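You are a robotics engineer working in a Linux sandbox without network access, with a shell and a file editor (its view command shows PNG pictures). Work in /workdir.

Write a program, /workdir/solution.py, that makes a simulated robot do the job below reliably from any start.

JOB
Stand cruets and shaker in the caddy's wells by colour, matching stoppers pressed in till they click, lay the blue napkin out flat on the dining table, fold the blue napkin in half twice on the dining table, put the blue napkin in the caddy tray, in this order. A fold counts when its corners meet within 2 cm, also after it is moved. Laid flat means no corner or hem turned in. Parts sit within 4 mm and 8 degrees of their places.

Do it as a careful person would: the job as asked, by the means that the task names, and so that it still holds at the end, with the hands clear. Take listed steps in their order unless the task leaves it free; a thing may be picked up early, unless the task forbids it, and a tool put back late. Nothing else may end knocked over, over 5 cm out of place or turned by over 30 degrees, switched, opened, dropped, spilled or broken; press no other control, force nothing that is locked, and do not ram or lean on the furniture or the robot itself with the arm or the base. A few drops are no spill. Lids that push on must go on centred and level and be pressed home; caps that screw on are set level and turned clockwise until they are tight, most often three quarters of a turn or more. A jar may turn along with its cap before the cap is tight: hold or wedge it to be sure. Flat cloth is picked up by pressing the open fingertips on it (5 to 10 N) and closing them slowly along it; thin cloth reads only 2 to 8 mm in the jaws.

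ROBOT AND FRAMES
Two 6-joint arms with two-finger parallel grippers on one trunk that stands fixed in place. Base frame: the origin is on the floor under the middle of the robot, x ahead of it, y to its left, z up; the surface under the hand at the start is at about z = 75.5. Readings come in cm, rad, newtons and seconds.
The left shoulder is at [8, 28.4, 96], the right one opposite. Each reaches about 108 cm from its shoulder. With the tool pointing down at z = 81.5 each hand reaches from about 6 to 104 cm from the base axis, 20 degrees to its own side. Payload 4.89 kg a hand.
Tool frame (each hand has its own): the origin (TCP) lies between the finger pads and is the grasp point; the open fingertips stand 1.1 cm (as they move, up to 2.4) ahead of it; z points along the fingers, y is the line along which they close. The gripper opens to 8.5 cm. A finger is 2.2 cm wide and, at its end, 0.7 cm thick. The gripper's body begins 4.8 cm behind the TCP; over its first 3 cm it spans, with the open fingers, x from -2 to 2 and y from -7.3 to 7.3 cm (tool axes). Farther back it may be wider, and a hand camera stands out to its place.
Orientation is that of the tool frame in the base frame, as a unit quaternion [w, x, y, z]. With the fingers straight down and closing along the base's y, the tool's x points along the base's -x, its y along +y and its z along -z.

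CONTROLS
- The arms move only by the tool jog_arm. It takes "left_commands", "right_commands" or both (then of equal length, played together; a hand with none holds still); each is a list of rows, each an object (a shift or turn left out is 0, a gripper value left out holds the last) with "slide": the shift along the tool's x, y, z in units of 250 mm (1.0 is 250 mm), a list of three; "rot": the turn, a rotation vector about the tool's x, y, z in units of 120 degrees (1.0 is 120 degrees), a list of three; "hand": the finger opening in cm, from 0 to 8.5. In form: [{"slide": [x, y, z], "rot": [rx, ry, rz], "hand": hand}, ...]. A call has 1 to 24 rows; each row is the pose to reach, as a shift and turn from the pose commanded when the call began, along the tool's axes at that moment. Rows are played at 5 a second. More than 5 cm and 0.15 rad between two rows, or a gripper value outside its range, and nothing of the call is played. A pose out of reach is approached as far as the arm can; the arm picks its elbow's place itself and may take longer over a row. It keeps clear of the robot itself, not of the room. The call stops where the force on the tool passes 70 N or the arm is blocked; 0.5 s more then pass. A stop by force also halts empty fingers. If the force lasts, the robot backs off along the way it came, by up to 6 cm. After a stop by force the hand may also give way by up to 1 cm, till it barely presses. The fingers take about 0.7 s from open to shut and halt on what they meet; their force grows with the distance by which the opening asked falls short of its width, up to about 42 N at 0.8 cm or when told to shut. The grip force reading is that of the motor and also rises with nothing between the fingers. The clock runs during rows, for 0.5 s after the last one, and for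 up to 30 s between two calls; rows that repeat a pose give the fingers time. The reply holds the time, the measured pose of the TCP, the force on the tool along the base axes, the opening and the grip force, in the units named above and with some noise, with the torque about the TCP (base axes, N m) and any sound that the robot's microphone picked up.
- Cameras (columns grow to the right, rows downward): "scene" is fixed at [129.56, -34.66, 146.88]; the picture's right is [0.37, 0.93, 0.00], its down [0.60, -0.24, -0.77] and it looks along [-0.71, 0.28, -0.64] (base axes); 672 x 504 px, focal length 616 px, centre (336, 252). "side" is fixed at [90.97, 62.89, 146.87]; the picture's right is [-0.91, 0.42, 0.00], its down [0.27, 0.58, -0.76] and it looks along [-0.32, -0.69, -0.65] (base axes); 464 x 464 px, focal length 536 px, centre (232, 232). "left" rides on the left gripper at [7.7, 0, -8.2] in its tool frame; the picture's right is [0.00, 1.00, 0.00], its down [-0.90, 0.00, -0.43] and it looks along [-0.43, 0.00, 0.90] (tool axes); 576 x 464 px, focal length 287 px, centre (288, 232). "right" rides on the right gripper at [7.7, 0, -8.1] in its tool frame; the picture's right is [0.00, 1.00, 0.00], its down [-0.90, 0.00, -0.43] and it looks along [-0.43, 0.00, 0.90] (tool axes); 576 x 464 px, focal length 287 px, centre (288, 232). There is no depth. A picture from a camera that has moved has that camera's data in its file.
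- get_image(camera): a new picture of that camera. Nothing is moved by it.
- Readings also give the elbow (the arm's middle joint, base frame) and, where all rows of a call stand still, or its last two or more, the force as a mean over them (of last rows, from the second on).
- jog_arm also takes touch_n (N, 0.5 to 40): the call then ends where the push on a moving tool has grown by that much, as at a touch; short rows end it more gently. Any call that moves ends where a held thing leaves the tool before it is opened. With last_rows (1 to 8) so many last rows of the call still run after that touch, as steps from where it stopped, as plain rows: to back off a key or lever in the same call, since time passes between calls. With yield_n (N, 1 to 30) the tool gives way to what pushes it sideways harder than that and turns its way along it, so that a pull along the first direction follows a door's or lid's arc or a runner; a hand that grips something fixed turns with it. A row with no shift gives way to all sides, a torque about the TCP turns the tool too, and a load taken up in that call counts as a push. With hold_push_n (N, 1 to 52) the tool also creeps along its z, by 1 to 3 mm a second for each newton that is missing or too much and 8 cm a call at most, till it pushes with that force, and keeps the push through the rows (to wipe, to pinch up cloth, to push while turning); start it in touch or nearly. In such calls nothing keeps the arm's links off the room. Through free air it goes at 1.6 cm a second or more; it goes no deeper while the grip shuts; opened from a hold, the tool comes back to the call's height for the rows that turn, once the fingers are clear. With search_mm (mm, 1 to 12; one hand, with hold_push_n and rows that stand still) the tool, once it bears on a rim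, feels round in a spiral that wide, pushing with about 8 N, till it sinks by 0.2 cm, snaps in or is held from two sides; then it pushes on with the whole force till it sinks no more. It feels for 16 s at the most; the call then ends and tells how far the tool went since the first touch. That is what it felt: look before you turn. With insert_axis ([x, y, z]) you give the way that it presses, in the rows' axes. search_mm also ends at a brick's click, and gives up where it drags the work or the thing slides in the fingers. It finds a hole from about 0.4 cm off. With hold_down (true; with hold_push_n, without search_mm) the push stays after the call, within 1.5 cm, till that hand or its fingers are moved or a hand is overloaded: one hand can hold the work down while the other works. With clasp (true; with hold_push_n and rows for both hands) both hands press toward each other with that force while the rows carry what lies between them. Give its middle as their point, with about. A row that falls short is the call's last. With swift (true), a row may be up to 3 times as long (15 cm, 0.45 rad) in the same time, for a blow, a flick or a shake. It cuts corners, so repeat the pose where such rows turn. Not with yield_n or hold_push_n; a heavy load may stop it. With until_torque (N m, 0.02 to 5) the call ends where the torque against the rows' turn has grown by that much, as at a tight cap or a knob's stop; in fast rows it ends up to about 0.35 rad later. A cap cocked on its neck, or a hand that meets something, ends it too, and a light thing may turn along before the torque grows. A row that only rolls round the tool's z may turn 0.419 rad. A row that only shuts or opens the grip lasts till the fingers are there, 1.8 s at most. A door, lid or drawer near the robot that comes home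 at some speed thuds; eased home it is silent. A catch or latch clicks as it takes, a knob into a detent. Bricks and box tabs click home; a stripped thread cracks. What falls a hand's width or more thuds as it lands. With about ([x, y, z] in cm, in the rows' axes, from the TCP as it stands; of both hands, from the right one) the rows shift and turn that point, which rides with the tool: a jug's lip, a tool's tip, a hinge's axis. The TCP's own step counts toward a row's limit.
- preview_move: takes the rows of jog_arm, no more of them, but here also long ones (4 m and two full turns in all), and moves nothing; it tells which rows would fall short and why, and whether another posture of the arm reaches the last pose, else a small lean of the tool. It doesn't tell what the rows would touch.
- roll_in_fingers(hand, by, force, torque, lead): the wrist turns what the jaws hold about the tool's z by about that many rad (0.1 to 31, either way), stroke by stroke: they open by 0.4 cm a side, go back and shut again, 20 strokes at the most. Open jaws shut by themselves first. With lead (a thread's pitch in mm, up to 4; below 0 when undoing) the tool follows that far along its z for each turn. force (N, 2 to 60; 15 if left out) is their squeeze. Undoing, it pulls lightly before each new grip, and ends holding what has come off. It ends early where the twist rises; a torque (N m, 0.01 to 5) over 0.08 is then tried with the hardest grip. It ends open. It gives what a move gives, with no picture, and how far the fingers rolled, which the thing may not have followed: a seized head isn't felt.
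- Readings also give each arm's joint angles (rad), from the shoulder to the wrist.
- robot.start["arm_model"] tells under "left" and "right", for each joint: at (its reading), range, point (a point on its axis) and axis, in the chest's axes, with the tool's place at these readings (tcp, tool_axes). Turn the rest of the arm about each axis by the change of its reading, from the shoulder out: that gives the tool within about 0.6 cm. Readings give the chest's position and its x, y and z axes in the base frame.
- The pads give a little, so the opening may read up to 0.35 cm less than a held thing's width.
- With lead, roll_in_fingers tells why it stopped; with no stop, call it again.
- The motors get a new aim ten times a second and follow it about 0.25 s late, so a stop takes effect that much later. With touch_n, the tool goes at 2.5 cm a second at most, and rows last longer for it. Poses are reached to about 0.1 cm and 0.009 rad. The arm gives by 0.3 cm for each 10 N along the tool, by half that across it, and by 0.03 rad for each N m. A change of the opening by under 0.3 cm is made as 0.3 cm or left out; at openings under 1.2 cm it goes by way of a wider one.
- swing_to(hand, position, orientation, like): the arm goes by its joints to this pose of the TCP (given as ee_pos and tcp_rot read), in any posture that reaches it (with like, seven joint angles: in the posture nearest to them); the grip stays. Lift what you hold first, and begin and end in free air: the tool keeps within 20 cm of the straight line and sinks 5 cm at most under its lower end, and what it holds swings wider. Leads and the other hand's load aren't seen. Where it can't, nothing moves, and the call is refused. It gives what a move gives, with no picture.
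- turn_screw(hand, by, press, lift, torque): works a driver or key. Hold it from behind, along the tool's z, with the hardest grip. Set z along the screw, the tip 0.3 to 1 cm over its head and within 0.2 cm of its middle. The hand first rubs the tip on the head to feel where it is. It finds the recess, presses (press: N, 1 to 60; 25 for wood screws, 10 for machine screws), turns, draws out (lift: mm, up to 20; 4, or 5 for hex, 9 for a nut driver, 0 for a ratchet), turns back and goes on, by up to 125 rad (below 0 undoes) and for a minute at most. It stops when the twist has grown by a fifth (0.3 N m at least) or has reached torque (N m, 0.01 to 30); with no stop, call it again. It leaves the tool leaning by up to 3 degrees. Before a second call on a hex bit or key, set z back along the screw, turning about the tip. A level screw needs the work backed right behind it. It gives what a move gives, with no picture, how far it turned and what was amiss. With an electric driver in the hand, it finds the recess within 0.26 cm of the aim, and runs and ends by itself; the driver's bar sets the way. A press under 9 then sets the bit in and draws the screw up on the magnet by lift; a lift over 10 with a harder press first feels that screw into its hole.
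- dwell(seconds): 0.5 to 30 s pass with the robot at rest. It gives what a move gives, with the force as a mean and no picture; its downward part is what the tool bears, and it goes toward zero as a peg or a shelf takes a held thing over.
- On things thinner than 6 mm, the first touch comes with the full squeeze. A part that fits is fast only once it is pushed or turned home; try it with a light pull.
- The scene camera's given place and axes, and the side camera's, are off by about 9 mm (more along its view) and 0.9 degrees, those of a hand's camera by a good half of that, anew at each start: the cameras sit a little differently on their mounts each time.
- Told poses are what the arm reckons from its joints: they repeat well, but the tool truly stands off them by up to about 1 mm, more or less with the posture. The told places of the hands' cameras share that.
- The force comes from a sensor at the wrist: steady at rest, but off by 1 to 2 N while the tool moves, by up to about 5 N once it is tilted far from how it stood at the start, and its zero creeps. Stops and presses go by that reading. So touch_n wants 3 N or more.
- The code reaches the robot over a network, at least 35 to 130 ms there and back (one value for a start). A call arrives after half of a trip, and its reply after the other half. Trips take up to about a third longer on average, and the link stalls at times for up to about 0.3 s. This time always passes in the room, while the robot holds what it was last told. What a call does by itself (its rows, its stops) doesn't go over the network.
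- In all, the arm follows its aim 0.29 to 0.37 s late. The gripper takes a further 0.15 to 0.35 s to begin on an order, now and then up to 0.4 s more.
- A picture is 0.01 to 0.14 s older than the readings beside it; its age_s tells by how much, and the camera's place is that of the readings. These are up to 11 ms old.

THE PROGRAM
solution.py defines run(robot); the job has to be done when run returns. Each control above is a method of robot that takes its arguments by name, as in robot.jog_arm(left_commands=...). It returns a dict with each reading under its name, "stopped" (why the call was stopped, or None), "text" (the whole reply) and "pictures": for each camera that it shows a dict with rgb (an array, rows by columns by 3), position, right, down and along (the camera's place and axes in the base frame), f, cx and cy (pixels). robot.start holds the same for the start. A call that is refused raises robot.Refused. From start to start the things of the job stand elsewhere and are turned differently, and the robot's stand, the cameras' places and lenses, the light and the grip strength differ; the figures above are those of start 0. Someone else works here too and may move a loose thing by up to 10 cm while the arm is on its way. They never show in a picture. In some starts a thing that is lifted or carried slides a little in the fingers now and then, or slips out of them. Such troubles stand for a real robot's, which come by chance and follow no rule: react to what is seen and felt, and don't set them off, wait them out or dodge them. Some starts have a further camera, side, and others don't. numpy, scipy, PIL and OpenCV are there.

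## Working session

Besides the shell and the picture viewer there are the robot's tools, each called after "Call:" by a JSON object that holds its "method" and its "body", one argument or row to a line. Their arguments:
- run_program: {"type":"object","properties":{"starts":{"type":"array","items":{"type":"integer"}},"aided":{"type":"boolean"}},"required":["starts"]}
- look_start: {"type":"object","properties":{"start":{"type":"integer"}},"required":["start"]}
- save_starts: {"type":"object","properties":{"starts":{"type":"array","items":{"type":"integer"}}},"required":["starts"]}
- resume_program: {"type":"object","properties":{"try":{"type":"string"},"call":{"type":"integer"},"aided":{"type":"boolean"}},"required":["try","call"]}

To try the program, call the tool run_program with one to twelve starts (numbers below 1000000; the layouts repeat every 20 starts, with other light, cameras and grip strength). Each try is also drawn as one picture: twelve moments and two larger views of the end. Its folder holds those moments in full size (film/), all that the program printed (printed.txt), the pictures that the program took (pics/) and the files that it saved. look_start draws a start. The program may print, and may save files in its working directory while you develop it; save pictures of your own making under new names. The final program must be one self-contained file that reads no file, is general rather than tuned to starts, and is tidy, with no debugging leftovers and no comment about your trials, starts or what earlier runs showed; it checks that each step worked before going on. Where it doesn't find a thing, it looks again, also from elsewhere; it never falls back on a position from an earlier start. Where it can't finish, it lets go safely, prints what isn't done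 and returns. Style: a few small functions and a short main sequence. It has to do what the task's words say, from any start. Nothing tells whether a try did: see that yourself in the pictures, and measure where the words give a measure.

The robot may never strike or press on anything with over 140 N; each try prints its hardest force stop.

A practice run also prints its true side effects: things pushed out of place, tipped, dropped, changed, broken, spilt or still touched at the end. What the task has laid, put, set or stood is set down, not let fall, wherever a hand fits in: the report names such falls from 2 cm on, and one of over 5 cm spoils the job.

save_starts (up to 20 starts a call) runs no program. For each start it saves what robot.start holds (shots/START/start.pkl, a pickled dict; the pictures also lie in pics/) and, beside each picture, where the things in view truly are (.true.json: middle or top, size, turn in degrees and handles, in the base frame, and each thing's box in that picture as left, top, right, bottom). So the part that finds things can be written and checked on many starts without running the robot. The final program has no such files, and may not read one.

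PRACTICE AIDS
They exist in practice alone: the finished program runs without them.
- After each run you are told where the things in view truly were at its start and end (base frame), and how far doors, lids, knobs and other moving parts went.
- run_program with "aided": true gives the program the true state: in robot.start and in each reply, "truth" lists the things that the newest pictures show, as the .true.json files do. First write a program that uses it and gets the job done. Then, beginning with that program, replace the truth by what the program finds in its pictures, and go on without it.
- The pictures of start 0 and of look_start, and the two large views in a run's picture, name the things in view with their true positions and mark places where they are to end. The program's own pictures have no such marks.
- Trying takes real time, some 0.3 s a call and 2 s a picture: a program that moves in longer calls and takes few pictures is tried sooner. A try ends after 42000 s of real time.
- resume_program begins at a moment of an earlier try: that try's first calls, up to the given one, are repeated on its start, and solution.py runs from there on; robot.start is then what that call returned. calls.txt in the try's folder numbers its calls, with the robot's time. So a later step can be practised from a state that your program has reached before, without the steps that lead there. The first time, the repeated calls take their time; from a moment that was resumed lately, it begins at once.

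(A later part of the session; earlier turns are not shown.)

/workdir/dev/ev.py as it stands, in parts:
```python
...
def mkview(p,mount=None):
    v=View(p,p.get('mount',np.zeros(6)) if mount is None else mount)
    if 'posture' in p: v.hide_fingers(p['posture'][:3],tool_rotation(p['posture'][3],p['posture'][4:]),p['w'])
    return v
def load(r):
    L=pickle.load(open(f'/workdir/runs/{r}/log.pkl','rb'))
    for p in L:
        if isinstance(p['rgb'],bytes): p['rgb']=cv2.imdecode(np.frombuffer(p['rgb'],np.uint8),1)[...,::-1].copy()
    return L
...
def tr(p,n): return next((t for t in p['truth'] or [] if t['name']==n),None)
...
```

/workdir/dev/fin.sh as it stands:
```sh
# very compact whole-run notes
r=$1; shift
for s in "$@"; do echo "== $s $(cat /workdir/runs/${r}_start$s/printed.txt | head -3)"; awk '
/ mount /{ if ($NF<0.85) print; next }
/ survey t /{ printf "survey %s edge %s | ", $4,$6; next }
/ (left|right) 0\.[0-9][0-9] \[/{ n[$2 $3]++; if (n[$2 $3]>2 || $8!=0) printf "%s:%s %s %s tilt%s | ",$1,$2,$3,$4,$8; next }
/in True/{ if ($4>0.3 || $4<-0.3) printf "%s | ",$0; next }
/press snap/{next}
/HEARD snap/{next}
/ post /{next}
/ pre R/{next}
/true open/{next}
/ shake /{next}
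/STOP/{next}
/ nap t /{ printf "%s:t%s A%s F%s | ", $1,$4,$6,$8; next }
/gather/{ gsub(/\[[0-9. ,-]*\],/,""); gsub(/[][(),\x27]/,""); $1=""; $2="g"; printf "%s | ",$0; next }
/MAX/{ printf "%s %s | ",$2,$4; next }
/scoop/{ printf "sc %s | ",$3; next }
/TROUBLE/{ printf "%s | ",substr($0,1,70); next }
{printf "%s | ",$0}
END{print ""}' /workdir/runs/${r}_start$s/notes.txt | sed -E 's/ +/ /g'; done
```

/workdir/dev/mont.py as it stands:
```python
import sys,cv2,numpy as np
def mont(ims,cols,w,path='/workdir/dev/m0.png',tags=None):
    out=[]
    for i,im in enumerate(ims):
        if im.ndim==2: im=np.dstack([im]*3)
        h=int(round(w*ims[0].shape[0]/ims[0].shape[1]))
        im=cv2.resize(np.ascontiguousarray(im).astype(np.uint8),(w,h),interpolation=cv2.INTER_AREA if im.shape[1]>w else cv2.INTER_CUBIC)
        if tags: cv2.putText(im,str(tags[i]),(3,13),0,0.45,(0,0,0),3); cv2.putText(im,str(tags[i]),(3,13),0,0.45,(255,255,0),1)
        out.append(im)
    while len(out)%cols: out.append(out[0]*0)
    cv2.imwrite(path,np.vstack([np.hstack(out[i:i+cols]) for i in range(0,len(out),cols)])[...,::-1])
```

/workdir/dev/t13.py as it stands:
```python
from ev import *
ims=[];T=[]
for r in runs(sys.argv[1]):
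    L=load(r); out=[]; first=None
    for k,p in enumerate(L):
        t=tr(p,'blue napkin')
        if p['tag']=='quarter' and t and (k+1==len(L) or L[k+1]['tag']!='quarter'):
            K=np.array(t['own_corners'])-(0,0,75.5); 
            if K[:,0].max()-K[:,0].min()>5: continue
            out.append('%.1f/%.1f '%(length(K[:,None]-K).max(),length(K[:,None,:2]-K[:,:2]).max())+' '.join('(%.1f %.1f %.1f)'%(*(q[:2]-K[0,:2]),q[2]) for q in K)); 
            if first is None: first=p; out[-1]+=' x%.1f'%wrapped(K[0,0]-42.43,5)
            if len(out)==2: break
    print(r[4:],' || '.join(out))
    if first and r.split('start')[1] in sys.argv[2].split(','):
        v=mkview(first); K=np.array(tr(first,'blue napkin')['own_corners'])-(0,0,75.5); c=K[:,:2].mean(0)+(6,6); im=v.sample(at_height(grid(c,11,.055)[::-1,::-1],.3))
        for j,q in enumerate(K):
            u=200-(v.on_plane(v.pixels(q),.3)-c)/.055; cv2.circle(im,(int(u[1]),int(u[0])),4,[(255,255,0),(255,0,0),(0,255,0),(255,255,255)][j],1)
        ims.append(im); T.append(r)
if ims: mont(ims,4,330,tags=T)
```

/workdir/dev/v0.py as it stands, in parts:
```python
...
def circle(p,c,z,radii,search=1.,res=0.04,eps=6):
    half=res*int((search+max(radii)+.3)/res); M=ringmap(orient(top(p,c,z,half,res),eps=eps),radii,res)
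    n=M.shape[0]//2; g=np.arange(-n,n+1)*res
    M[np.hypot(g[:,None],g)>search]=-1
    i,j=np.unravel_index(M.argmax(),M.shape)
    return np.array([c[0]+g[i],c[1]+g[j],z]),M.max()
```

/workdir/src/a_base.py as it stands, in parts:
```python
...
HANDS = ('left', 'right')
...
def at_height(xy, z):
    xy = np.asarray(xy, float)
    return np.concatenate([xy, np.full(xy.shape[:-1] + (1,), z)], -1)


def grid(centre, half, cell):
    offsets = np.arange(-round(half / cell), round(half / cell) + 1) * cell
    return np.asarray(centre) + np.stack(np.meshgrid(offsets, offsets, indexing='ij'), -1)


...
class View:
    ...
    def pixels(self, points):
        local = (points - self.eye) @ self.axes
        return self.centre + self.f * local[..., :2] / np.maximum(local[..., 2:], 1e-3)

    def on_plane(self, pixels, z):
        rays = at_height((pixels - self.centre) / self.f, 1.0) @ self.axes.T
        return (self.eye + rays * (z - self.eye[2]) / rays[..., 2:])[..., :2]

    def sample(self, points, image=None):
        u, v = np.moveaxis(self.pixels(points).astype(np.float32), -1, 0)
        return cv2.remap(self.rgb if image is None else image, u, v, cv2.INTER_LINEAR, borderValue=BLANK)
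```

Call:
{"method": "run_program", "body": {
  "starts": [137,134,133,140,141,143,144,146,147,149,151,159],
  "aided": true
}}

```text
start 137: the program ran to its end; ended at 1148 s after 491 calls; force stops 0; side effects: none; picture: runs/072_start137/film.png
truly, at the start (base frame, cm): table caddy middle [66.7, -36.8, 77.0], turned -91.0 degrees; soy cruet middle [65.8, 22.6, 80.0], turned -92.0 degrees; vinegar cruet middle [73.6, 31.4, 80.0], turned -92.0 degrees; chili cruet middle [73.3, 22.4, 80.0], turned -92.0 degrees; sesame shaker middle [66.1, 31.6, 79.2], turned -92.0 degrees; black stopper middle [58.6, 32.8, 77.0], turned -92.0 degrees; white stopper middle [58.3, 21.8, 77.0], turned -92.0 degrees; red stopper middle [58.4, 27.3, 77.0], turned -92.0 degrees; blue napkin middle [66.5, -2.9, 77.4], its own corners [[57.6, -9.1, 75.7], [60.0, -0.1, 75.6], [64.3, 11.3, 77.3], [77.2, -8.7, 75.6]], 33% lying open; dining table top [85.0, -5.0, 75.5], turned 90.0 degrees; caddy tray top [63.6, -36.8, 76.1], turned -91.0 degrees; yellow drying tray middle [65.4, 27.1, 76.0], turned -92.0 degrees
truly, at the end (base frame, cm): table caddy middle [66.7, -36.8, 77.0], turned -91.0 degrees; soy cruet middle [77.0, -29.1, 80.1], turned -97.0 degrees; vinegar cruet middle [77.0, -34.3, 80.1], turned -94.0 degrees; chili cruet middle [77.0, -39.5, 80.1], turned -101.0 degrees; sesame shaker middle [76.9, -44.8, 79.3], turned -94.0 degrees; black stopper middle [77.0, -29.1, 84.3], turned -92.0 degrees; white stopper middle [77.0, -34.3, 84.3], turned -92.0 degrees; red stopper middle [77.0, -39.5, 84.3], turned -92.0 degrees; blue napkin middle [62.8, -38.8, 76.4], its own corners [[55.5, -45.0, 76.5], [55.3, -44.5, 76.3], [55.4, -44.8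, 76.2], [55.5, -44.9, 76.7]], 26% lying open; dining table top [85.0, -5.0, 75.5], turned 90.0 degrees; caddy tray top [63.6, -36.8, 76.1], turned -91.0 degrees; yellow drying tray middle [65.4, 27.1, 76.0], turned -92.0 degrees

start 134: the program ran to its end; ended at 910 s after 400 calls; force stops 0; side effects: none; picture: runs/072_start134/film.png
truly, at the start (base frame, cm): table caddy middle [66.0, -36.0, 77.0], turned -90.0 degrees; soy cruet middle [64.7, 21.7, 80.0], turned -102.0 degrees; vinegar cruet middle [73.9, 28.9, 80.0], turned -102.0 degrees; chili cruet middle [72.0, 20.1, 80.0], turned -102.0 degrees; sesame shaker middle [66.6, 30.5, 79.2], turned -102.0 degrees; black stopper middle [59.4, 33.1, 77.0], turned -102.0 degrees; white stopper middle [57.1, 22.4, 77.0], turned -102.0 degrees; red stopper middle [58.3, 27.7, 77.0], turned -102.0 degrees; blue napkin middle [66.5, -2.9, 77.4], its own corners [[57.6, -9.1, 75.7], [60.0, -0.1, 75.6], [64.3, 11.3, 77.3], [77.2, -8.7, 75.6]], 33% lying open; dining table top [85.0, -5.0, 75.5], turned 90.0 degrees; caddy tray top [62.9, -36.0, 76.1], turned -90.0 degrees; yellow drying tray middle [65.1, 26.2, 76.0], turned -102.0 degrees
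truly, at the end (base frame, cm): table caddy middle [66.1, -36.0, 77.0], turned -90.0 degrees; soy cruet middle [76.4, -28.2, 80.1], turned -103.0 degrees; vinegar cruet middle [76.3, -33.5, 80.1], turned -102.0 degrees; chili cruet middle [76.3, -38.7, 80.1], turned -102.0 degrees; sesame shaker middle [76.3, -43.9, 79.3], turned -103.0 degrees; black stopper middle [76.4, -28.2, 84.3], turned -111.0 degrees; white stopper middle [76.3, -33.5, 84.3], turned -103.0 degrees; red stopper middle [76.3, -38.7, 84.3], turned -104.0 degrees; blue napkin middle [61.8, -37.7, 76.4], its own corners [[54.9, -44.2, 76.5], [54.9, -44.2, 76.3], [54.8, -44.0, 76.2], [55.2, -44.2, 76.7]], 25% lying open; dining table top [85.0, -5.0, 75.5], turned 90.0 degrees; caddy tray top [63.0, -36.0, 76.1], turned -90.0 degrees; yellow drying tray middle [65.1, 26.2, 76.0], turned -102.0 degrees

start 133: the program ran to its end; ended at 929 s after 401 calls; force stops 0; side effects: none; picture: runs/072_start133/film.png
truly, at the start (base frame, cm): table caddy middle [64.7, -46.7, 77.0], turned -91.0 degrees; soy cruet middle [65.7, 12.1, 80.0], turned -94.0 degrees; vinegar cruet middle [73.7, 20.6, 80.0], turned -94.0 degrees; chili cruet middle [73.2, 11.6, 80.0], turned -94.0 degrees; sesame shaker middle [66.2, 21.0, 79.2], turned -94.0 degrees; black stopper middle [58.8, 22.5, 77.0], turned -94.0 degrees; white stopper middle [58.1, 11.5, 77.0], turned -94.0 degrees; red stopper middle [58.5, 17.0, 77.0], turned -94.0 degrees; blue napkin middle [66.5, -12.8, 77.4], its own corners [[57.6, -19.1, 75.7], [60.0, -10.1, 75.6], [64.3, 1.4, 77.3], [77.2, -18.6, 75.6]], 33% lying open; dining table top [85.0, -15.0, 75.5], turned 90.0 degrees; caddy tray top [61.6, -46.6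, 76.1], turned -91.0 degrees; yellow drying tray middle [65.5, 16.6, 76.0], turned -94.0 degrees
truly, at the end (base frame, cm): table caddy middle [64.8, -46.7, 77.0], turned -91.0 degrees; soy cruet middle [75.2, -39.1, 80.1], turned -65.0 degrees; vinegar cruet middle [75.1, -44.4, 80.1], turned -96.0 degrees; chili cruet middle [75.0, -49.5, 80.1], turned -94.0 degrees; sesame shaker middle [74.8, -54.8, 79.3], turned -96.0 degrees; black stopper middle [75.2, -39.1, 84.3], turned -95.0 degrees; white stopper middle [75.1, -44.4, 84.3], turned -114.0 degrees; red stopper middle [75.0, -49.5, 84.3], turned -65.0 degrees; blue napkin middle [60.5, -48.7, 76.4], its own corners [[53.5, -54.7, 76.4], [53.1, -54.7, 76.3], [53.1, -54.9, 76.2], [53.5, -54.6, 76.6]], 26% lying open; dining table top [85.0, -15.0, 75.5], turned 90.0 degrees; caddy tray top [61.7, -46.7, 76.1], turned -91.0 degrees; yellow drying tray middle [65.5, 16.6, 76.0], turned -94.0 degrees

start 140: the program ran to its end; ended at 859 s after 382 calls; force stops 0; side effects: none; picture: runs/072_start140/film.png
truly, at the start (base frame, cm): table caddy middle [66.0, -36.0, 77.0], turned -90.0 degrees; soy cruet middle [63.3, 21.5, 80.0], turned -90.0 degrees; vinegar cruet middle [70.8, 30.5, 80.0], turned -90.0 degrees; chili cruet middle [70.8, 21.5, 80.0], turned -90.0 degrees; sesame shaker middle [63.3, 30.5, 79.2], turned -90.0 degrees; black stopper middle [55.8, 31.6, 77.0], turned -90.0 degrees; white stopper middle [55.8, 20.6, 77.0], turned -90.0 degrees; red stopper middle [55.8, 26.1, 77.0], turned -90.0 degrees; blue napkin middle [66.5, -2.9, 77.4], its own corners [[57.6, -9.1, 75.7], [60.0, -0.1, 75.6], [64.3, 11.3, 77.3], [77.2, -8.7, 75.6]], 33% lying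 open; dining table top [85.0, -5.0, 75.5], turned 90.0 degrees; caddy tray top [62.9, -36.0, 76.1], turned -90.0 degrees; yellow drying tray middle [62.8, 26.0, 76.0], turned -90.0 degrees
truly, at the end (base frame, cm): table caddy middle [66.0, -35.8, 77.0], turned -90.0 degrees; soy cruet middle [76.2, -27.9, 80.1], turned -91.0 degrees; vinegar cruet middle [76.2, -33.1, 80.1], turned -91.0 degrees; chili cruet middle [76.2, -38.3, 80.1], turned -90.0 degrees; sesame shaker middle [76.2, -43.5, 79.3], turned -92.0 degrees; black stopper middle [76.2, -27.9, 84.3], turned -83.0 degrees; white stopper middle [76.2, -33.1, 84.3], turned -90.0 degrees; red stopper middle [76.2, -38.3, 84.3], turned -90.0 degrees; blue napkin middle [61.4, -37.2, 76.4], its own corners [[55.0, -44.1, 76.4], [54.6, -44.1, 76.3], [54.4, -44.1, 76.2], [55.1, -44.0, 76.7]], 26% lying open; dining table top [85.0, -5.0, 75.5], turned 90.0 degrees; caddy tray top [62.9, -35.8, 76.1], turned -90.0 degrees; yellow drying tray middle [62.8, 26.0, 76.0], turned -90.0 degrees

start 141: the program ran to its end; ended at 2150 s after 851 calls; force stops 0; side effects: none; picture: runs/072_start141/film.png
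truly, at the start (base frame, cm): table caddy middle [66.2, -32.2, 77.0], turned -87.0 degrees; soy cruet middle [66.9, 27.5, 80.0], turned -94.0 degrees; vinegar cruet middle [75.1, 35.9, 80.0], turned -94.0 degrees; chili cruet middle [74.4, 26.9, 80.0], turned -94.0 degrees; sesame shaker middle [67.6, 36.5, 79.2], turned -94.0 degrees; black stopper middle [60.2, 38.0, 77.0], turned -94.0 degrees; white stopper middle [59.4, 27.0, 77.0], turned -94.0 degrees; red stopper middle [59.8, 32.5, 77.0], turned -94.0 degrees; blue napkin middle [66.5, 2.1, 77.4], its own corners [[57.6, -4.1, 75.7], [60.0, 4.9, 75.6], [64.3, 16.3, 77.3], [77.2, -3.7, 75.6]], 33% lying open; dining table top [85.0, 0.0, 75.5], turned 90.0 degrees; caddy tray top [63.1, -32.3, 76.1], turned -87.0 degrees; yellow drying tray middle [66.8, 32.0, 76.0], turned -94.0 degrees
truly, at the end (base frame, cm): table caddy middle [66.3, -32.2, 77.0], turned -87.0 degrees; soy cruet middle [76.1, -23.9, 80.1], turned -87.0 degrees; vinegar cruet middle [76.4, -29.1, 80.1], turned -91.0 degrees; chili cruet middle [76.7, -34.2, 80.1], turned -88.0 degrees; sesame shaker middle [76.8, -39.4, 79.3], turned -93.0 degrees; black stopper middle [76.1, -23.9, 84.3], turned -88.0 degrees; white stopper middle [76.4, -29.1, 84.3], turned -75.0 degrees; red stopper middle [76.7, -34.2, 84.3], turned -90.0 degrees; blue napkin middle [57.3, -7.5, 77.2], its own corners [[49.5, -2.7, 75.6], [59.0, -7.7, 75.6], [51.1, -6.6, 76.9], [54.9, -10.9, 77.2]], 20% lying open; dining table top [85.0, 0.0, 75.5], turned 90.0 degrees; caddy tray top [63.2, -32.3, 76.1], turned -87.0 degrees; yellow drying tray middle [66.8, 32.0, 76.0], turned -94.0 degrees
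Stopped because the napkin does not lie flat. Not done: napkin laid flat; napkin folded twice; napkin in the caddy.

start 143: the program ran to its end; ended at 1031 s after 438 calls; force stops 0; side effects: none; picture: runs/072_start143/film.png
truly, at the start (base frame, cm): table caddy middle [65.7, -36.7, 77.0], turned -91.0 degrees; soy cruet middle [63.9, 22.6, 80.0], turned -102.0 degrees; vinegar cruet middle [73.2, 29.8, 80.0], turned -102.0 degrees; chili cruet middle [71.3, 21.0, 80.0], turned -102.0 degrees; sesame shaker middle [65.8, 31.4, 79.2], turned -102.0 degrees; black stopper middle [58.7, 34.0, 77.0], turned -102.0 degrees; white stopper middle [56.4, 23.2, 77.0], turned -102.0 degrees; red stopper middle [57.6, 28.6, 77.0], turned -102.0 degrees; blue napkin middle [66.5, -2.9, 77.4], its own corners [[57.6, -9.1, 75.7], [60.0, -0.1, 75.6], [64.3, 11.3, 77.3], [77.2, -8.7, 75.6]], 33% lying open; dining table top [85.0, -5.0, 75.5], turned 90.0 degrees; caddy tray top [62.6, -36.6, 76.1], turned -91.0 degrees; yellow drying tray middle [64.4, 27.1, 76.0], turned -102.0 degrees
truly, at the end (base frame, cm): table caddy middle [65.8, -36.6, 77.0], turned -91.0 degrees; soy cruet middle [76.2, -29.0, 80.1], turned -104.0 degrees; vinegar cruet middle [76.1, -34.2, 80.1], turned -102.0 degrees; chili cruet middle [75.9, -39.3, 80.1], turned -103.0 degrees; sesame shaker middle [75.9, -44.5, 79.3], turned -104.0 degrees; black stopper middle [76.2, -29.0, 84.3], turned -105.0 degrees; white stopper middle [76.1, -34.2, 84.3], turned -104.0 degrees; red stopper middle [75.9, -39.3, 84.3], turned -103.0 degrees; blue napkin middle [62.7, -38.6, 76.4], its own corners [[55.7, -43.8, 76.6], [54.3, -43.8, 76.3], [54.4, -43.8, 76.2],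 [55.7, -44.4, 77.1]], 26% lying open; dining table top [85.0, -5.0, 75.5], turned 90.0 degrees; caddy tray top [62.7, -36.6, 76.1], turned -91.0 degrees; yellow drying tray middle [64.4, 27.1, 76.0], turned -102.0 degrees

start 144: the program ran to its end; ended at 1014 s after 436 calls; force stops 0; side effects: none; picture: runs/072_start144/film.png
truly, at the start (base frame, cm): table caddy middle [65.8, -36.9, 77.0], turned -92.0 degrees; soy cruet middle [65.0, 22.8, 80.0], turned -93.0 degrees; vinegar cruet middle [72.9, 31.5, 80.0], turned -93.0 degrees; chili cruet middle [72.5, 22.5, 80.0], turned -93.0 degrees; sesame shaker middle [65.4, 31.8, 79.2], turned -93.0 degrees; black stopper middle [57.9, 33.2, 77.0], turned -93.0 degrees; white stopper middle [57.4, 22.2, 77.0], turned -93.0 degrees; red stopper middle [57.7, 27.7, 77.0], turned -93.0 degrees; blue napkin middle [66.5, -2.9, 77.4], its own corners [[57.6, -9.1, 75.7], [60.0, -0.1, 75.6], [64.3, 11.3, 77.3], [77.2, -8.7, 75.6]], 33% lying open; dining table top [85.0, -5.0, 75.5], turned 90.0 degrees; caddy tray top [62.7, -36.8, 76.1], turned -92.0 degrees; yellow drying tray middle [64.7, 27.4, 76.0], turned -93.0 degrees
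truly, at the end (base frame, cm): table caddy middle [66.2, -36.2, 77.0], turned -94.0 degrees; soy cruet middle [77.0, -29.2, 80.1], turned -100.0 degrees; vinegar cruet middle [76.6, -34.4, 80.1], turned -94.0 degrees; chili cruet middle [76.3, -39.6, 80.1], turned -97.0 degrees; sesame shaker middle [75.8, -44.8, 79.3], turned -98.0 degrees; black stopper middle [77.0, -29.2, 84.3], turned -97.0 degrees; white stopper middle [76.6, -34.4, 84.3], turned -89.0 degrees; red stopper middle [76.3, -39.6, 84.3], turned 114.0 degrees; blue napkin middle [61.9, -37.6, 76.4], its own corners [[54.4, -43.5, 76.4], [53.8, -42.8, 76.4], [53.6, -42.8, 76.3], [54.6, -43.5, 76.5]], 26% lying open; dining table top [85.0, -5.0, 75.5], turned 90.0 degrees; caddy tray top [63.1, -36.0, 76.1], turned -94.0 degrees; yellow drying tray middle [64.7, 27.4, 76.0], turned -93.0 degrees

start 146: the program ran to its end; ended at 957 s after 405 calls; force stops 0; side effects: none; picture: runs/072_start146/film.png
truly, at the start (base frame, cm): table caddy middle [65.4, -36.8, 77.0], turned -88.0 degrees; soy cruet middle [66.0, 21.6, 80.0], turned -77.0 degrees; vinegar cruet middle [71.4, 32.0, 80.0], turned -77.0 degrees; chili cruet middle [73.4, 23.2, 80.0], turned -77.0 degrees; sesame shaker middle [64.1, 30.3, 79.2], turned -77.0 degrees; black stopper middle [56.5, 29.7, 77.0], turned -77.0 degrees; white stopper middle [58.9, 18.9, 77.0], turned -77.0 degrees; red stopper middle [57.7, 24.3, 77.0], turned -77.0 degrees; blue napkin middle [66.5, -2.9, 77.4], its own corners [[57.6, -9.1, 75.7], [60.0, -0.1, 75.6], [64.3, 11.3, 77.3], [77.2, -8.7, 75.6]], 33% lying open; dining table top [85.0, -5.0, 75.5], turned 90.0 degrees; caddy tray top [62.3, -36.9, 76.1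], turned -88.0 degrees; yellow drying tray middle [64.6, 25.8, 76.0], turned -77.0 degrees
truly, at the end (base frame, cm): table caddy middle [65.4, -36.5, 77.0], turned -89.0 degrees; soy cruet middle [75.5, -28.6, 80.1], turned -78.0 degrees; vinegar cruet middle [75.6, -33.7, 80.1], turned -78.0 degrees; chili cruet middle [75.6, -38.9, 80.1], turned -77.0 degrees; sesame shaker middle [75.7, -44.2, 79.3], turned -77.0 degrees; black stopper middle [75.5, -28.6, 84.3], turned -78.0 degrees; white stopper middle [75.6, -33.7, 84.3], turned -76.0 degrees; red stopper middle [75.6, -38.9, 84.3], turned -77.0 degrees; blue napkin middle [60.6, -37.7, 76.4], its own corners [[53.8, -44.1, 76.4], [54.0, -44.7, 76.4], [53.9, -45.0, 76.3], [54.4, -44.7, 76.5]], 26% lying open; dining table top [85.0, -5.0, 75.5], turned 90.0 degrees; caddy tray top [62.3, -36.5, 76.1], turned -89.0 degrees; yellow drying tray middle [64.6, 25.8, 76.0], turned -77.0 degrees

start 147: the program ran to its end; ended at 897 s after 384 calls; force stops 0; side effects: none; picture: runs/072_start147/film.png
truly, at the start (base frame, cm): table caddy middle [69.8, -31.9, 77.0], turned -91.0 degrees; soy cruet middle [71.5, 26.7, 80.0], turned -86.0 degrees; vinegar cruet middle [78.4, 36.2, 80.0], turned -86.0 degrees; chili cruet middle [79.0, 27.2, 80.0], turned -86.0 degrees; sesame shaker middle [70.9, 35.7, 79.2], turned -86.0 degrees; black stopper middle [63.3, 36.2, 77.0], turned -86.0 degrees; white stopper middle [64.1, 25.2, 77.0], turned -86.0 degrees; red stopper middle [63.7, 30.7, 77.0], turned -86.0 degrees; blue napkin middle [71.5, 2.1, 77.4], its own corners [[62.6, -4.1, 75.7], [65.0, 4.9, 75.6], [69.3, 16.3, 77.3], [82.2, -3.7, 75.6]], 33% lying open; dining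 table top [90.0, 0.0, 75.5], turned 90.0 degrees; caddy tray top [66.7, -31.9, 76.1], turned -91.0 degrees; yellow drying tray middle [70.7, 31.2, 76.0], turned -86.0 degrees
truly, at the end (base frame, cm): table caddy middle [69.9, -31.7, 77.0], turned -92.0 degrees; soy cruet middle [80.4, -24.3, 80.1], turned -87.0 degrees; vinegar cruet middle [80.2, -29.5, 80.1], turned -84.0 degrees; chili cruet middle [80.0, -34.8, 80.1], turned -87.0 degrees; sesame shaker middle [79.7, -40.0, 79.3], turned -85.0 degrees; black stopper middle [80.4, -24.3, 84.3], turned -90.0 degrees; white stopper middle [80.2, -29.5, 84.3], turned -103.0 degrees; red stopper middle [80.0, -34.8, 84.3], turned -92.0 degrees; blue napkin middle [64.9, -32.9, 76.5], its own corners [[58.8, -39.3, 76.6], [58.2, -39.2, 76.5], [58.1, -39.3, 76.2], [58.3, -39.4, 76.7]], 25% lying open; dining table top [90.0, 0.0, 75.5], turned 90.0 degrees; caddy tray top [66.8, -31.6, 76.1], turned -92.0 degrees; yellow drying tray middle [70.7, 31.2, 76.0], turned -86.0 degrees

start 149: the program ran to its end; ended at 646 s after 333 calls; force stops 0; side effects: none; picture: runs/072_start149/film.png
truly, at the start (base frame, cm): table caddy middle [64.9, -46.1, 77.0], turned -90.0 degrees; soy cruet middle [65.6, 12.5, 80.0], turned -87.0 degrees; vinegar cruet middle [72.7, 21.9, 80.0], turned -87.0 degrees; chili cruet middle [73.1, 12.9, 80.0], turned -87.0 degrees; sesame shaker middle [65.2, 21.5, 79.2], turned -87.0 degrees; black stopper middle [57.6, 22.1, 77.0], turned -87.0 degrees; white stopper middle [58.2, 11.1, 77.0], turned -87.0 degrees; red stopper middle [57.9, 16.6, 77.0], turned -87.0 degrees; blue napkin middle [66.5, -12.9, 77.4], its own corners [[57.6, -19.1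, 75.7], [60.0, -10.1, 75.6], [64.3, 1.3, 77.3], [77.2, -18.7, 75.6]], 33% lying open; dining table top [85.0, -15.0, 75.5], turned 90.0 degrees; caddy tray top [61.8, -46.1, 76.1], turned -90.0 degrees; yellow drying tray middle [64.9, 17.0, 76.0], turned -87.0 degrees
truly, at the end (base frame, cm): table caddy middle [64.8, -45.8, 77.0], turned -92.0 degrees; soy cruet middle [75.2, -38.4, 80.1], turned -57.0 degrees; vinegar cruet middle [72.8, 20.2, 80.0], turned -87.0 degrees; chili cruet middle [74.9, -48.7, 80.1], turned -152.0 degrees; sesame shaker middle [68.9, 16.7, 77.9], turned -130.0 degrees; black stopper middle [57.7, 21.2, 77.0], turned -91.0 degrees; white stopper middle [57.6, 10.2, 77.0], turned -90.0 degrees; red stopper middle [57.7, 15.8, 77.0], turned -90.0 degrees; blue napkin middle [66.5, -12.9, 77.4], its own corners [[57.6, -19.1, 75.7], [60.0, -10.1, 75.6], [64.3, 1.3, 77.3], [77.2, -18.7, 75.6]], 33% lying open; dining table top [85.0, -15.0, 75.5], turned 90.0 degrees; caddy tray top [61.7, -45.7, 76.1], turned -92.0 degrees; yellow drying tray middle [64.6, 15.7, 76.0], turned -90.0 degrees
Stopped because the sesame shaker could not be seated. Not done: bottles in their wells and stoppered; napkin laid flat; napkin folded twice; napkin in the caddy.

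start 151: the program ran to its end; ended at 966 s after 408 calls; force stops 0; side effects: none; picture: runs/072_start151/film.png
truly, at the start (base frame, cm): table caddy middle [63.2, -31.8, 77.0], turned -89.0 degrees; soy cruet middle [64.4, 27.5, 80.0], turned -89.0 degrees; vinegar cruet middle [71.8, 36.6, 80.0], turned -89.0 degrees; chili cruet middle [71.9, 27.6, 80.0], turned -89.0 degrees; sesame shaker middle [64.3, 36.5, 79.2], turned -89.0 degrees; black stopper middle [56.8, 37.4, 77.0], turned -89.0 degrees; white stopper middle [56.9, 26.4, 77.0], turned -89.0 degrees; red stopper middle [56.8, 31.9, 77.0], turned -89.0 degrees; blue napkin middle [66.5, 2.1, 77.4], its own corners [[57.6, -4.1, 75.7], [60.0, 4.9, 75.6], [64.3, 16.3, 77.3], [77.2, -3.7, 75.6]], 33% lying open; dining table top [85.0, 0.0, 75.5], turned 90.0 degrees; caddy tray top [60.1, -31.8, 76.1], turned -89.0 degrees; yellow drying tray middle [63.8, 32.0, 76.0], turned -89.0 degrees
truly, at the end (base frame, cm): table caddy middle [63.4, -31.3, 77.0], turned -92.0 degrees; soy cruet middle [73.9, -23.9, 80.1], turned -90.0 degrees; vinegar cruet middle [73.7, -29.0, 80.1], turned -91.0 degrees; chili cruet middle [73.5, -34.3, 80.1], turned -89.0 degrees; sesame shaker middle [73.3, -39.4, 79.3], turned -92.0 degrees; black stopper middle [73.9, -23.9, 84.3], turned -92.0 degrees; white stopper middle [73.7, -29.0, 84.3], turned -92.0 degrees; red stopper middle [73.5, -34.3, 84.3], turned -93.0 degrees; blue napkin middle [59.1, -32.4, 76.4], its own corners [[52.2, -38.6, 76.7], [52.4, -38.8, 76.7], [52.5, -38.9, 76.2], [52.2, -38.7, 77.1]], 25% lying open; dining table top [85.0, 0.0, 75.5], turned 90.0 degrees; caddy tray top [60.3, -31.2, 76.1], turned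 -92.0 degrees; yellow drying tray middle [63.9, 32.0, 76.0], turned -89.0 degrees

start 159: the program ran to its end; ended at 851 s after 381 calls; force stops 0; side effects: none; picture: runs/072_start159/film.png
truly, at the start (base frame, cm): table caddy middle [63.4, -37.4, 77.0], turned -95.0 degrees; soy cruet middle [65.3, 23.0, 80.0], turned -84.0 degrees; vinegar cruet middle [71.9, 32.7, 80.0], turned -84.0 degrees; chili cruet middle [72.8, 23.8, 80.0], turned -84.0 degrees; sesame shaker middle [64.5, 32.0, 79.2], turned -84.0 degrees; black stopper middle [56.9, 32.3, 77.0], turned -84.0 degrees; white stopper middle [58.0, 21.3, 77.0], turned -84.0 degrees; red stopper middle [57.4, 26.8, 77.0], turned -84.0 degrees; blue napkin middle [66.5, -2.9, 77.4], its own corners [[57.6, -9.1, 75.7], [60.0, -0.1, 75.6], [64.3, 11.3, 77.3], [77.2, -8.7, 75.6]], 33% lying open; dining table top [85.0, -5.0, 75.5], turned 90.0 degrees; caddy tray top [60.4, -37.1, 76.1], turned -95.0 degrees; yellow drying tray middle [64.4, 27.5, 76.0], turned -84.0 degrees
truly, at the end (base frame, cm): table caddy middle [63.4, -37.3, 77.0], turned -94.0 degrees; soy cruet middle [74.2, -30.2, 80.1], turned -89.0 degrees; vinegar cruet middle [73.8, -35.5, 80.1], turned -89.0 degrees; chili cruet middle [73.4, -40.6, 80.1], turned -89.0 degrees; sesame shaker middle [73.0, -45.8, 79.3], turned -89.0 degrees; black stopper middle [74.2, -30.2, 84.3], turned -90.0 degrees; white stopper middle [73.8, -35.5, 84.3], turned -90.0 degrees; red stopper middle [73.4, -40.6, 84.3], turned -89.0 degrees; blue napkin middle [59.1, -38.6, 76.5], its own corners [[52.2, -43.8, 76.4], [51.4, -44.1, 76.3], [51.1, -43.9, 76.2], [51.3, -42.9, 76.5]], 26% lying open; dining table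 top [85.0, -5.0, 75.5], turned 90.0 degrees; caddy tray top [60.3, -37.1, 76.1], turned -94.0 degrees; yellow drying tray middle [64.4, 27.5, 76.0], turned -84.0 degrees
```

```bash
cd /workdir/dev; sh fin.sh 072 137 134 133 140 141 143 144 146 147 151 159 | cut -c1-1800; python t13.py 072 x | cut -c1-20,100-120; awk '$1>100' ../runs/072_start149/notes.txt | cut -c1-150 | head -60
```

```text
== 137 
survey 228.5 edge 42.42 | 119:t238 A0.33 F10.29 | 251:t542 A0.33 F10.29 | 278 in True 0.47 [-0.02, -0.02] | 312 in True 0.36 [0.01, 0.0] | 353:t779 A0.33 F10.3 | g r 0.36 l 0.2 | 361 taut 22.43 | 373:t835 A0.83 F4.33 | 389:t877 A0.84 F4.51 | 405:t918 A0.95 F2.29 | 421:t960 A0.97 F1.07 | 437:t999 A0.97 F0.9 | 448:t1026 A0.98 F0.83 | g l 0.28 r 0.24 | sc 0.2 | 474:t1108 A0.26 F0.75 | true 1.2 | pre 1.2 | sc 0.36 | 490:t1146 A0.26 F0.71 | true 0.6 | 
== 134 
survey 143.9 edge 42.44 | 77:t153 A0.33 F10.24 | 214:t462 A0.33 F10.25 | 315:t691 A0.33 F10.2 | g r 0.29 l 0.24 | 323 taut 22.95 | 335:t746 A0.95 F1.72 | 346:t772 A0.99 F0.71 | 357:t797 A1.0 F0.59 | g l 0.24 r 0.24 | sc 0.19 | 383:t872 A0.26 F0.57 | true 0.8 | pre 0.8 | sc 0.36 | 399:t908 A0.26 F0.75 | true 0.7 | 
== 133 
survey 169.6 edge 42.43 | 84:t178 A0.32 F10.41 | 195:t430 A0.33 F10.34 | 213 press | 224 FEEL white stopper True | 279:t611 A0.32 F10.37 | g r 0.2 l 0.28 | 287 taut 21.89 | 299:t665 A0.86 F4.62 | 315:t708 A0.94 F3.54 | 331:t750 A0.96 F3.32 | 347:t791 A0.98 F0.77 | 358:t816 A0.99 F0.88 | g l 0.24 r 0.24 | sc 0.2 | 384:t892 A0.26 F0.58 | true 1.2 | pre 1.2 | sc 0.36 | 400:t927 A0.26 F0.76 | true 0.6 | 
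== 140 
survey 143.0 edge 42.44 | 77:t152 A0.33 F10.3 | 206:t436 A0.33 F10.31 | 219 in True 0.36 [0.02, 0.02] | 295:t634 A0.33 F10.33 | g r 0.25 l 0.36 | 303 taut 21.94 | 315:t690 A0.9 F4.31 | 326:t716 A0.98 F0.77 | 337:t741 A0.99 F0.66 | g l 0.25 r 0.25 | sc 0.2 | 363:t818 A0.25 F0.63 | true 1.5 | pre 1.5 | sc 0.36 | 381:t857 A0.26 F0.6 | true 0.9 | 
== 141 Stopped because the napkin does not lie flat. Not done: napkin laid flat; napkin folded twice; napkin in the caddy.
survey 155.0 edge 42.44 | 82:t164 A0.33 F10.33 | 216:t464 A0.33 F10.32 | 248 press | 259 FEEL white stopper True | 333:t734 A0.33 F10.36 | g r 0.26 l 0.26 | 341 taut 22.68 | 353:t791 A0.93 F2.58 | 364:t816 A0.99 F0.52 | g l 0.29 r 0.26 | sc 0.0 | 379 TROUBLE the end of the strip was not picked up | 380 UNRAVEL ['right'] | g l 0.32 | 396 taut 22.73 | g r 0.29 | 414 taut 29.91 | g l 0.16 | g l 0.03 | g l 0.19 | 438 taut 29.76 | g r 0.26 | 456 taut 27.9 | g l 0.32 | 474 taut 24.98 | 475 TROUBLE the corners of the napkin were not found | 476 UNRAVEL ['left', 'right'] | g r 0.26 | 493 taut 28.13 | g l 0.45 | 511 taut 30.06 | g r 0.19 | 529 taut 29.75 | g l 0.32 | 547 taut 30.02 | g r 0.19 | 565 taut 29.62 | 566 TROUBLE the corners of the napkin were not found | 567 UNRAVEL ['left', 'right'] | g r 0.19 | 583 taut 28.92 | g l 0.32 | 601 taut 29.23 | g r 0.19 | 619 taut 29.76 | g l 0.19 | 637 taut 28.9 | g r 0.29 | 655 taut 27.32 | 656 TROUBLE the corners of the napkin were not found | 657 UNRAVEL ['left', 'right'] | g r 0.26 | 673 taut 27.43 | g l 0.35 | 691 taut 25.16 | g r 0.29 | 709 taut 24.02 | g l 0.26 | 727 taut 26.73 | g r 0.26 | 745 taut 25.98 | 746 TROUBLE the corners of the napkin were not found | 747 UNRAVEL ['left', 'right'] | g r 0.29 | 763 taut 26.1 | g l 0.19 | 781 taut 24.57 | g r 0.29 | 799 taut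 24.46 | g l 0.19 | 817 taut 25.46 | g r 0.32 | 835 taut 23.3 | 836 TROUBLE the corners of the napkin were not found | 837 TROUBLE the napkin does not lie flat | 838 TROUBLE the napkin does not lie flat | 839 TROUBLE the napkin does not lie flat | 840 TROUBLE the napkin does not lie flat | 841 TROUBLE the napkin does not lie flat | 842 TROUBLE the napkin does not lie flat | 
== 143 
survey 150.7 edge 42.49 | 78:t160 A0.33 F10.27 | 207:t459 A0.33 F10.28 | 310:t701 A0.33 F10.25 | g r 0.2 l 0.2 | 318 taut 21.85 | 330:t754 A0.88 F4.67 | 346:t796 A0.98 F1.22 | 357:t822 A0.98 F1.1 | 357 TUG 0 | 368:t853 A0.93 F1.35 | 379:t881 A0.97 F0.8 | 390:t910 A0.97 F0.75 | g l 0.2 r 0.2 | sc 0.2 | 418:t986 A0.25 F0.92 | true 1.8 | pre 1.8 | sc 0.39 | 437:t1029 A0.27 F1.22 | true 1.7 | 
== 144 
survey 140.7 edge 42.47 | 77:t150 A0.33 F10.27 | 207:t472 A0.33 F10.28 | 248 TROUBLE the red stopper is not in the fingers | 255:red stopper left tilt63 | 269:red stopper right tilt63 | 280:red stopper right tilt63 | 291:red stopper right tilt0 | 304 press | 314 FEEL red stopper True | 351:t793 A0.33 F10.28 | g r 0.33 l 0.2 | 359 taut 21.92 | 371:t848 A0.88 F4.07 | 382:t874 A0.99 F0.82 | 393:t901 A1.0 F0.72 | g l 0.29 r 0.24 | sc 0.2 | 419:t976 A0.26 F0.73 | true 1.4 | pre 1.4 | sc 0.35 | 435:t1012 A0.27 F0.71 | true 1.2 | 
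== 146 
survey 153.2 edge 42.42 | 81:t162 A0.33 F10.36 | 205 in True 0.39 [0.03, 0.1] | 211:t477 A0.33 F10.36 | 299:t677 A0.33 F10.36 | g r 0.27 l 0.27 | 307 taut 22.56 | 319:t734 A0.87 F4.66 | 335:t776 A0.97 F1.26 | 351:t818 A0.98 F0.89 | 362:t843 A0.99 F0.81 | g l 0.2 r 0.2 | sc 0.2 | 388:t919 A0.25 F0.63 | true 0.9 | pre 0.9 | sc 0.35 | 404:t956 A0.26 F0.6 | true 0.9 | 
== 147 
survey 146.7 edge 47.41 | 78:t156 A0.33 F10.32 | 210:t474 A0.33 F10.34 | 310:t704 A0.33 F10.33 | g r 0.31 l 0.19 | 318 taut 21.82 | 330:t760 A0.95 F1.77 | 341:t785 A1.0 F0.64 | g l 0.19 r 0.19 | sc 0.19 | 367:t858 A0.25 F0.81 | true 0.9 | pre 0.9 | sc 0.36 | 383:t895 A0.26 F0.67 | true 0.8 | 
== 151 
survey 194.5 edge 42.48 | 99:t204 A0.33 F10.28 | 235:t541 A0.33 F10.29 | 334:t778 A0.33 F10.29 | g r 0.19 l 0.19 | 342 taut 23.4 | 354:t830 A0.96 F1.41 | 365:t856 A1.0 F0.43 | g l 0.19 r 0.19 | sc 0.19 | 391:t927 A0.26 F0.59 | true 1.2 | pre 1.2 | sc 0.35 | 407:t964 A0.26 F0.66 | true 1.0 | 
== 159 
survey 139.5 edge 42.46 | 77:t149 A0.33 F10.33 | 206:t436 A0.33 F10.26 | 307:t663 A0.33 F10.3 | g r 0.2 l 0.2 | 315 taut 22.19 | 327:t714 A0.93 F3.54 | 338:t738 A0.99 F0.67 | g l 0.33 r 0.2 | sc 0.2 | 364:t813 A0.25 F0.61 | true 1.1 | pre 1.1 | sc 0.35 | 380:t849 A0.26 F0.96 | true 1.3 | 
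start133 1.2/0.9 (0.0 0.9) (-0.4 0.0 0.8)
start134 0.8/0.7 (0.0 1.0) (0.0 0.0 0.8) 
start137 1.2/1.2 (0. 1.0) (-0.2 0.5 0.8) 
start140 1.5/0.8 (0.0 0.9) (-0.4 0.0 0.8)
start141 
start143 1.8/1.8 (0. 1.1) (-1.4 0.0 0.8) 
start144 1.4/1.4 (0.0.9) (-0.6 0.7 0.9) (
start146 0.9/0.9 (0.0 0.0 0.9) (0.2 -0.6 
start147 0.9/0.9 (0. 1.1) (-0.6 0.1 1.0) 
start149 
start151 1.2/0.6 (0..0 1.2) (0.2 -0.2 1.2
start159 1.1/0.9 (0. 0.9) (-0.8 -0.3 0.8)
 105    in True 0.41 [-0.04, -0.08] 
 113 chili cruet left 0.38 [73.03, 12.79] 0 0 ([-0.07, -0.11], 0)
 117 STOP stopped in row 8 (left hand): the held thing left the tool; the commanded pose is now the  [69.96, 4.58, 87.63] [55.08, -52.03, 99.86]
 117 TROUBLE stopped in row 8 (left hand): the held thing left the tool; the commanded pose is now the measured one
 126 chili cruet right 0.40 [70.8, 7.85] 0 0 ([-0.2, -0.05], 0)
 136    in True 0.07 [0.01, -0.01] 
 146 sesame shaker left 0.33 [65.01, 20.14] 0 0 ([-0.09, -0.06], 0)
 150 STOP stopped in row 5 (left hand): the held thing left the tool; the commanded pose is now the  [64.45, 16.31, 83.69] [55.04, -51.98, 99.73]
 150 TROUBLE stopped in row 5 (left hand): the held thing left the tool; the commanded pose is now the measured one
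 159 sesame shaker left 0.44 [68.71, 16.47] 90 -40 ([-0.19, -0.23], 90)
 161 TROUBLE the fingers met something above the sesame shaker
 168 sesame shaker left 0.43 [68.75, 16.55] 90 -40 ([-0.15, -0.15], 90)
 170 TROUBLE the fingers met something above the sesame shaker
 177 sesame shaker left 0.43 [68.83, 16.49] 90 -40 ([-0.07, -0.21], 90)
 179 TROUBLE the fingers met something above the sesame shaker
 186 sesame shaker left 0.43 [68.84, 16.45] 90 -40 ([-0.06, -0.25], 90)
 188 TROUBLE the fingers met something above the sesame shaker
 195 sesame shaker left 0.44 [68.86, 16.57] 90 -40 ([-0.04, -0.13], 90)
 197 TROUBLE the fingers met something above the sesame shaker
 204 sesame shaker left 0.43 [68.76, 16.48] 90 -40 ([-0.14, -0.22], 90)
 206 TROUBLE the fingers met something above the sesame shaker
 213 sesame shaker left 0.43 [68.85, 16.61] 90 -40 ([-0.05, -0.09], 90)
 215 TROUBLE the fingers met something above the sesame shaker
 222 sesame shaker left 0.43 [68.87, 16.6] 90 -40 ([-0.03, -0.1], 90)
 224 TROUBLE the fingers met something above the sesame shaker
 231 sesame shaker left 0.44 [68.75, 16.54] 90 -40 ([-0.15, -0.16], 90)
 233 TROUBLE the fingers met something above the sesame shaker
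 240 sesame shaker left 0.44 [68.72, 16.5] 90 -40 ([-0.18, -0.2], 90)
 242 TROUBLE the fingers met something above the sesame shaker
 249 sesame shaker left 0.44 [68.76, 16.63] 90 -40 ([-0.14, -0.07], 90)
 251 TROUBLE the fingers met something above the sesame shaker
 258 sesame shaker left 0.42 [68.72, 16.62] 90 -40 ([-0.18, -0.08], 90)
 260 TROUBLE the fingers met something above the sesame shaker
 267 sesame shaker left 0.43 [68.86, 16.61] 90 -40 ([-0.04, -0.09], 90)
 269 TROUBLE the fingers met something above the sesame shaker
 276 sesame shaker left 0.44 [68.84, 16.53] 90 -40 ([-0.06, -0.17], 90)
 278 TROUBLE the fingers met something above the sesame shaker
 285 sesame shaker left 0.45 [68.85, 16.55] 90 -40 ([-0.05, -0.15], 90)
 287 TROUBLE the fingers met something above the sesame shaker
 294 sesame shaker left 0.44 [68.74, 16.67] 90 -40 ([-0.16, -0.03], 90)
 296 TROUBLE the fingers met something above the sesame shaker
 303 sesame shaker left 0.43 [68.82, 16.63] 90 -40 ([-0.08, -0.07], 90)
 305 TROUBLE the fingers met something above the sesame shaker
 312 sesame shaker left 0.43 [68.77, 16.58] 90 -40 ([-0.13, -0.12], 90)
 314 TROUBLE the fingers met something above the sesame shaker
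 321 sesame shaker left 0.43 [68.76, 16.51] 90 -40 ([-0.14, -0.19], 90)
 323 TROUBLE the fingers met something above the sesame shaker
 326 TROUBLE the sesame shaker could not be seated
```

```bash
cd /workdir/dev; python - <<'E'
from ev import *
ims=[];T=[]
for r,ns in (('072_start149',(113,126,146,159)),('072_start141',(364,375,379,390))):
    L=load(r)
    for n in ns:
        p=min(L,key=lambda p:abs(p['n']-n)); ims.append(p['rgb']); T.append(f"{r[-3:]}:{p['n']}")
mont(ims,4,400,tags=T)
E
awk '$1>=364 && $1<=400' ../runs/072_start141/notes.txt | cut -c1-170;  awk '$1>=60 && $1<=113' ../runs/072_start149/notes.txt | cut -c1-170
```

```text
 364 nap t 816 area 0.99 flaw 0.52 [29.76, 29.84] [68.03, -1.21]
 364    true open 0.99 diag 41.99 41.28
 368    gather [('l', [67.0, 11.0], 0.29), ('r', [69.0, -14.0], 0.26)]
 375    pre R [-0.54, -15.0, 0.0, -0.54, -14.4, -0.1] L [-0.64, 14.7, 0.5, -0.64, 14.9, 0.0]
 379    scoop 0.0 [-0.7, -0.2, 1.8]
 379    post R [0.06, -14.9, 0.1, -0.34, -14.4, 0.0] L [-0.74, 14.6, 0.5, -0.64, 14.9, 0.0]
 379 TROUBLE the end of the strip was not picked up
 380 UNRAVEL ['right']
 392    gather [('l', [68.0, 6.0], 0.32)]
 396    taut 22.73
  78 mount [0.42, 0.01, 0.6] 0.93
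  78 mount [0.29, -0.56, 0.4] 1.0
  84 survey t 172.9 edge 42.46 [61.72, -46.2] 0.0 [64.53, 16.8] [25.18, 20.11] greenredwhiteblack
  88 nap t 182 area 0.33 flaw 10.27 [19.23, 25.0] [69.74, -11.77]
  88    true open 0.33 diag 21.53 19.23
  92 soy cruet right 0.36 [65.46, 12.39] 0 0 ([-0.14, -0.11], 0)
 105    in True 0.41 [-0.04, -0.08] 
 113 chili cruet left 0.38 [73.03, 12.79] 0 0 ([-0.07, -0.11], 0)
```

View /workdir/dev/m0.png

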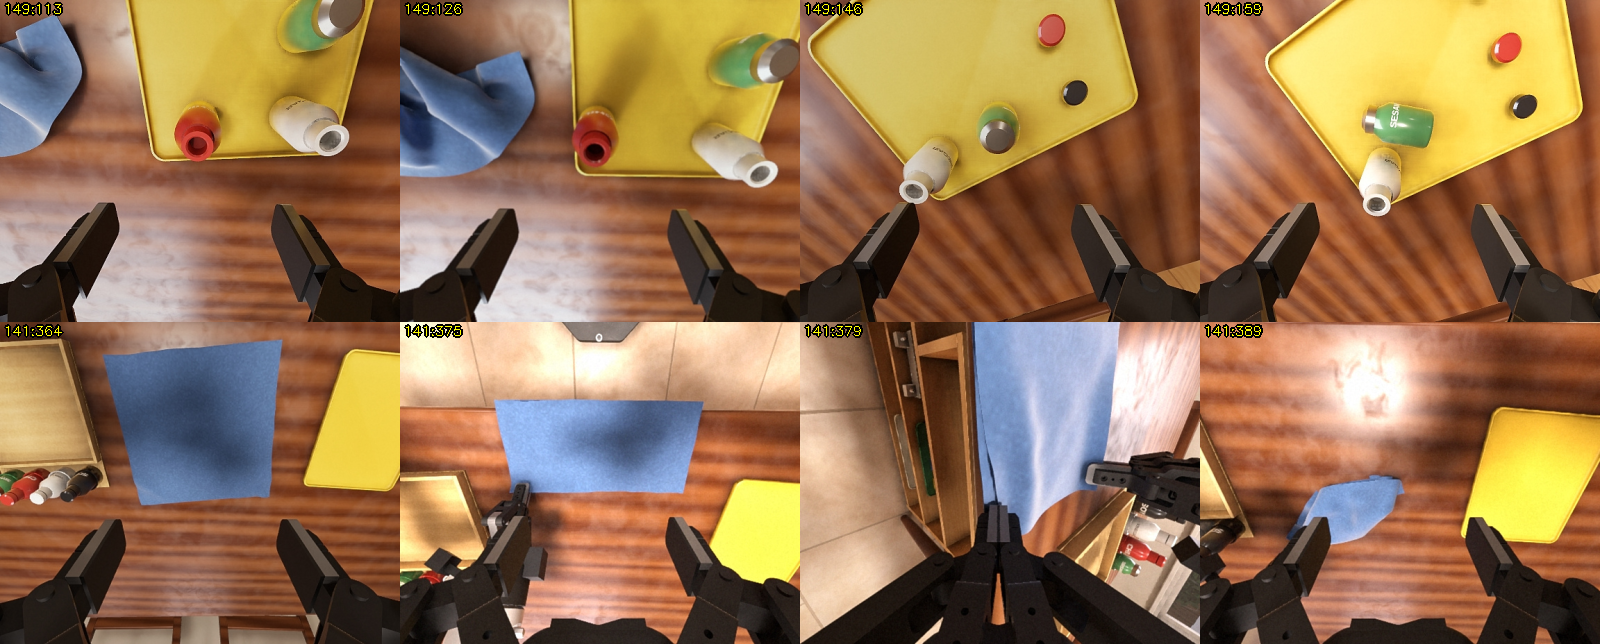

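```bash
cd /workdir/dev; python - <<'E'
from ev import *
L=[p for p in load('072_start141') if p['tag']=='kite' or p['tag']=='taut']
ims=[];T=[]
for p in L[:24]:
    v=mkview(p); t=tr(p,'blue napkin'); c=np.array(t['centre'])-(0,0,75.5)
    if p['cam'] in HANDS:
        im=v.sample(at_height(grid(c[:2],24,.12)[::-1,::-1],.3))
        for q in t['own_corners']:
            u=200-(v.on_plane(v.pixels(np.array(q)-(0,0,75.5)),.3)-c[:2])/.12; cv2.circle(im,(int(u[1]),int(u[0])),6,(255,255,0),2)
    else:
        im=v.rgb.copy()
        for q in t['own_corners']: cv2.circle(im,tuple(int(a) for a in v.pixels(np.array(q)-(0,0,75.5))),4,(255,255,0),1)
        im=cv2.getRectSubPix(im,(300,300),tuple(map(float,v.pixels(c))))
    ims.append(im); T.append(p['n'])
mont(ims,8,200,tags=T)
E
```

```text
(no output)
```

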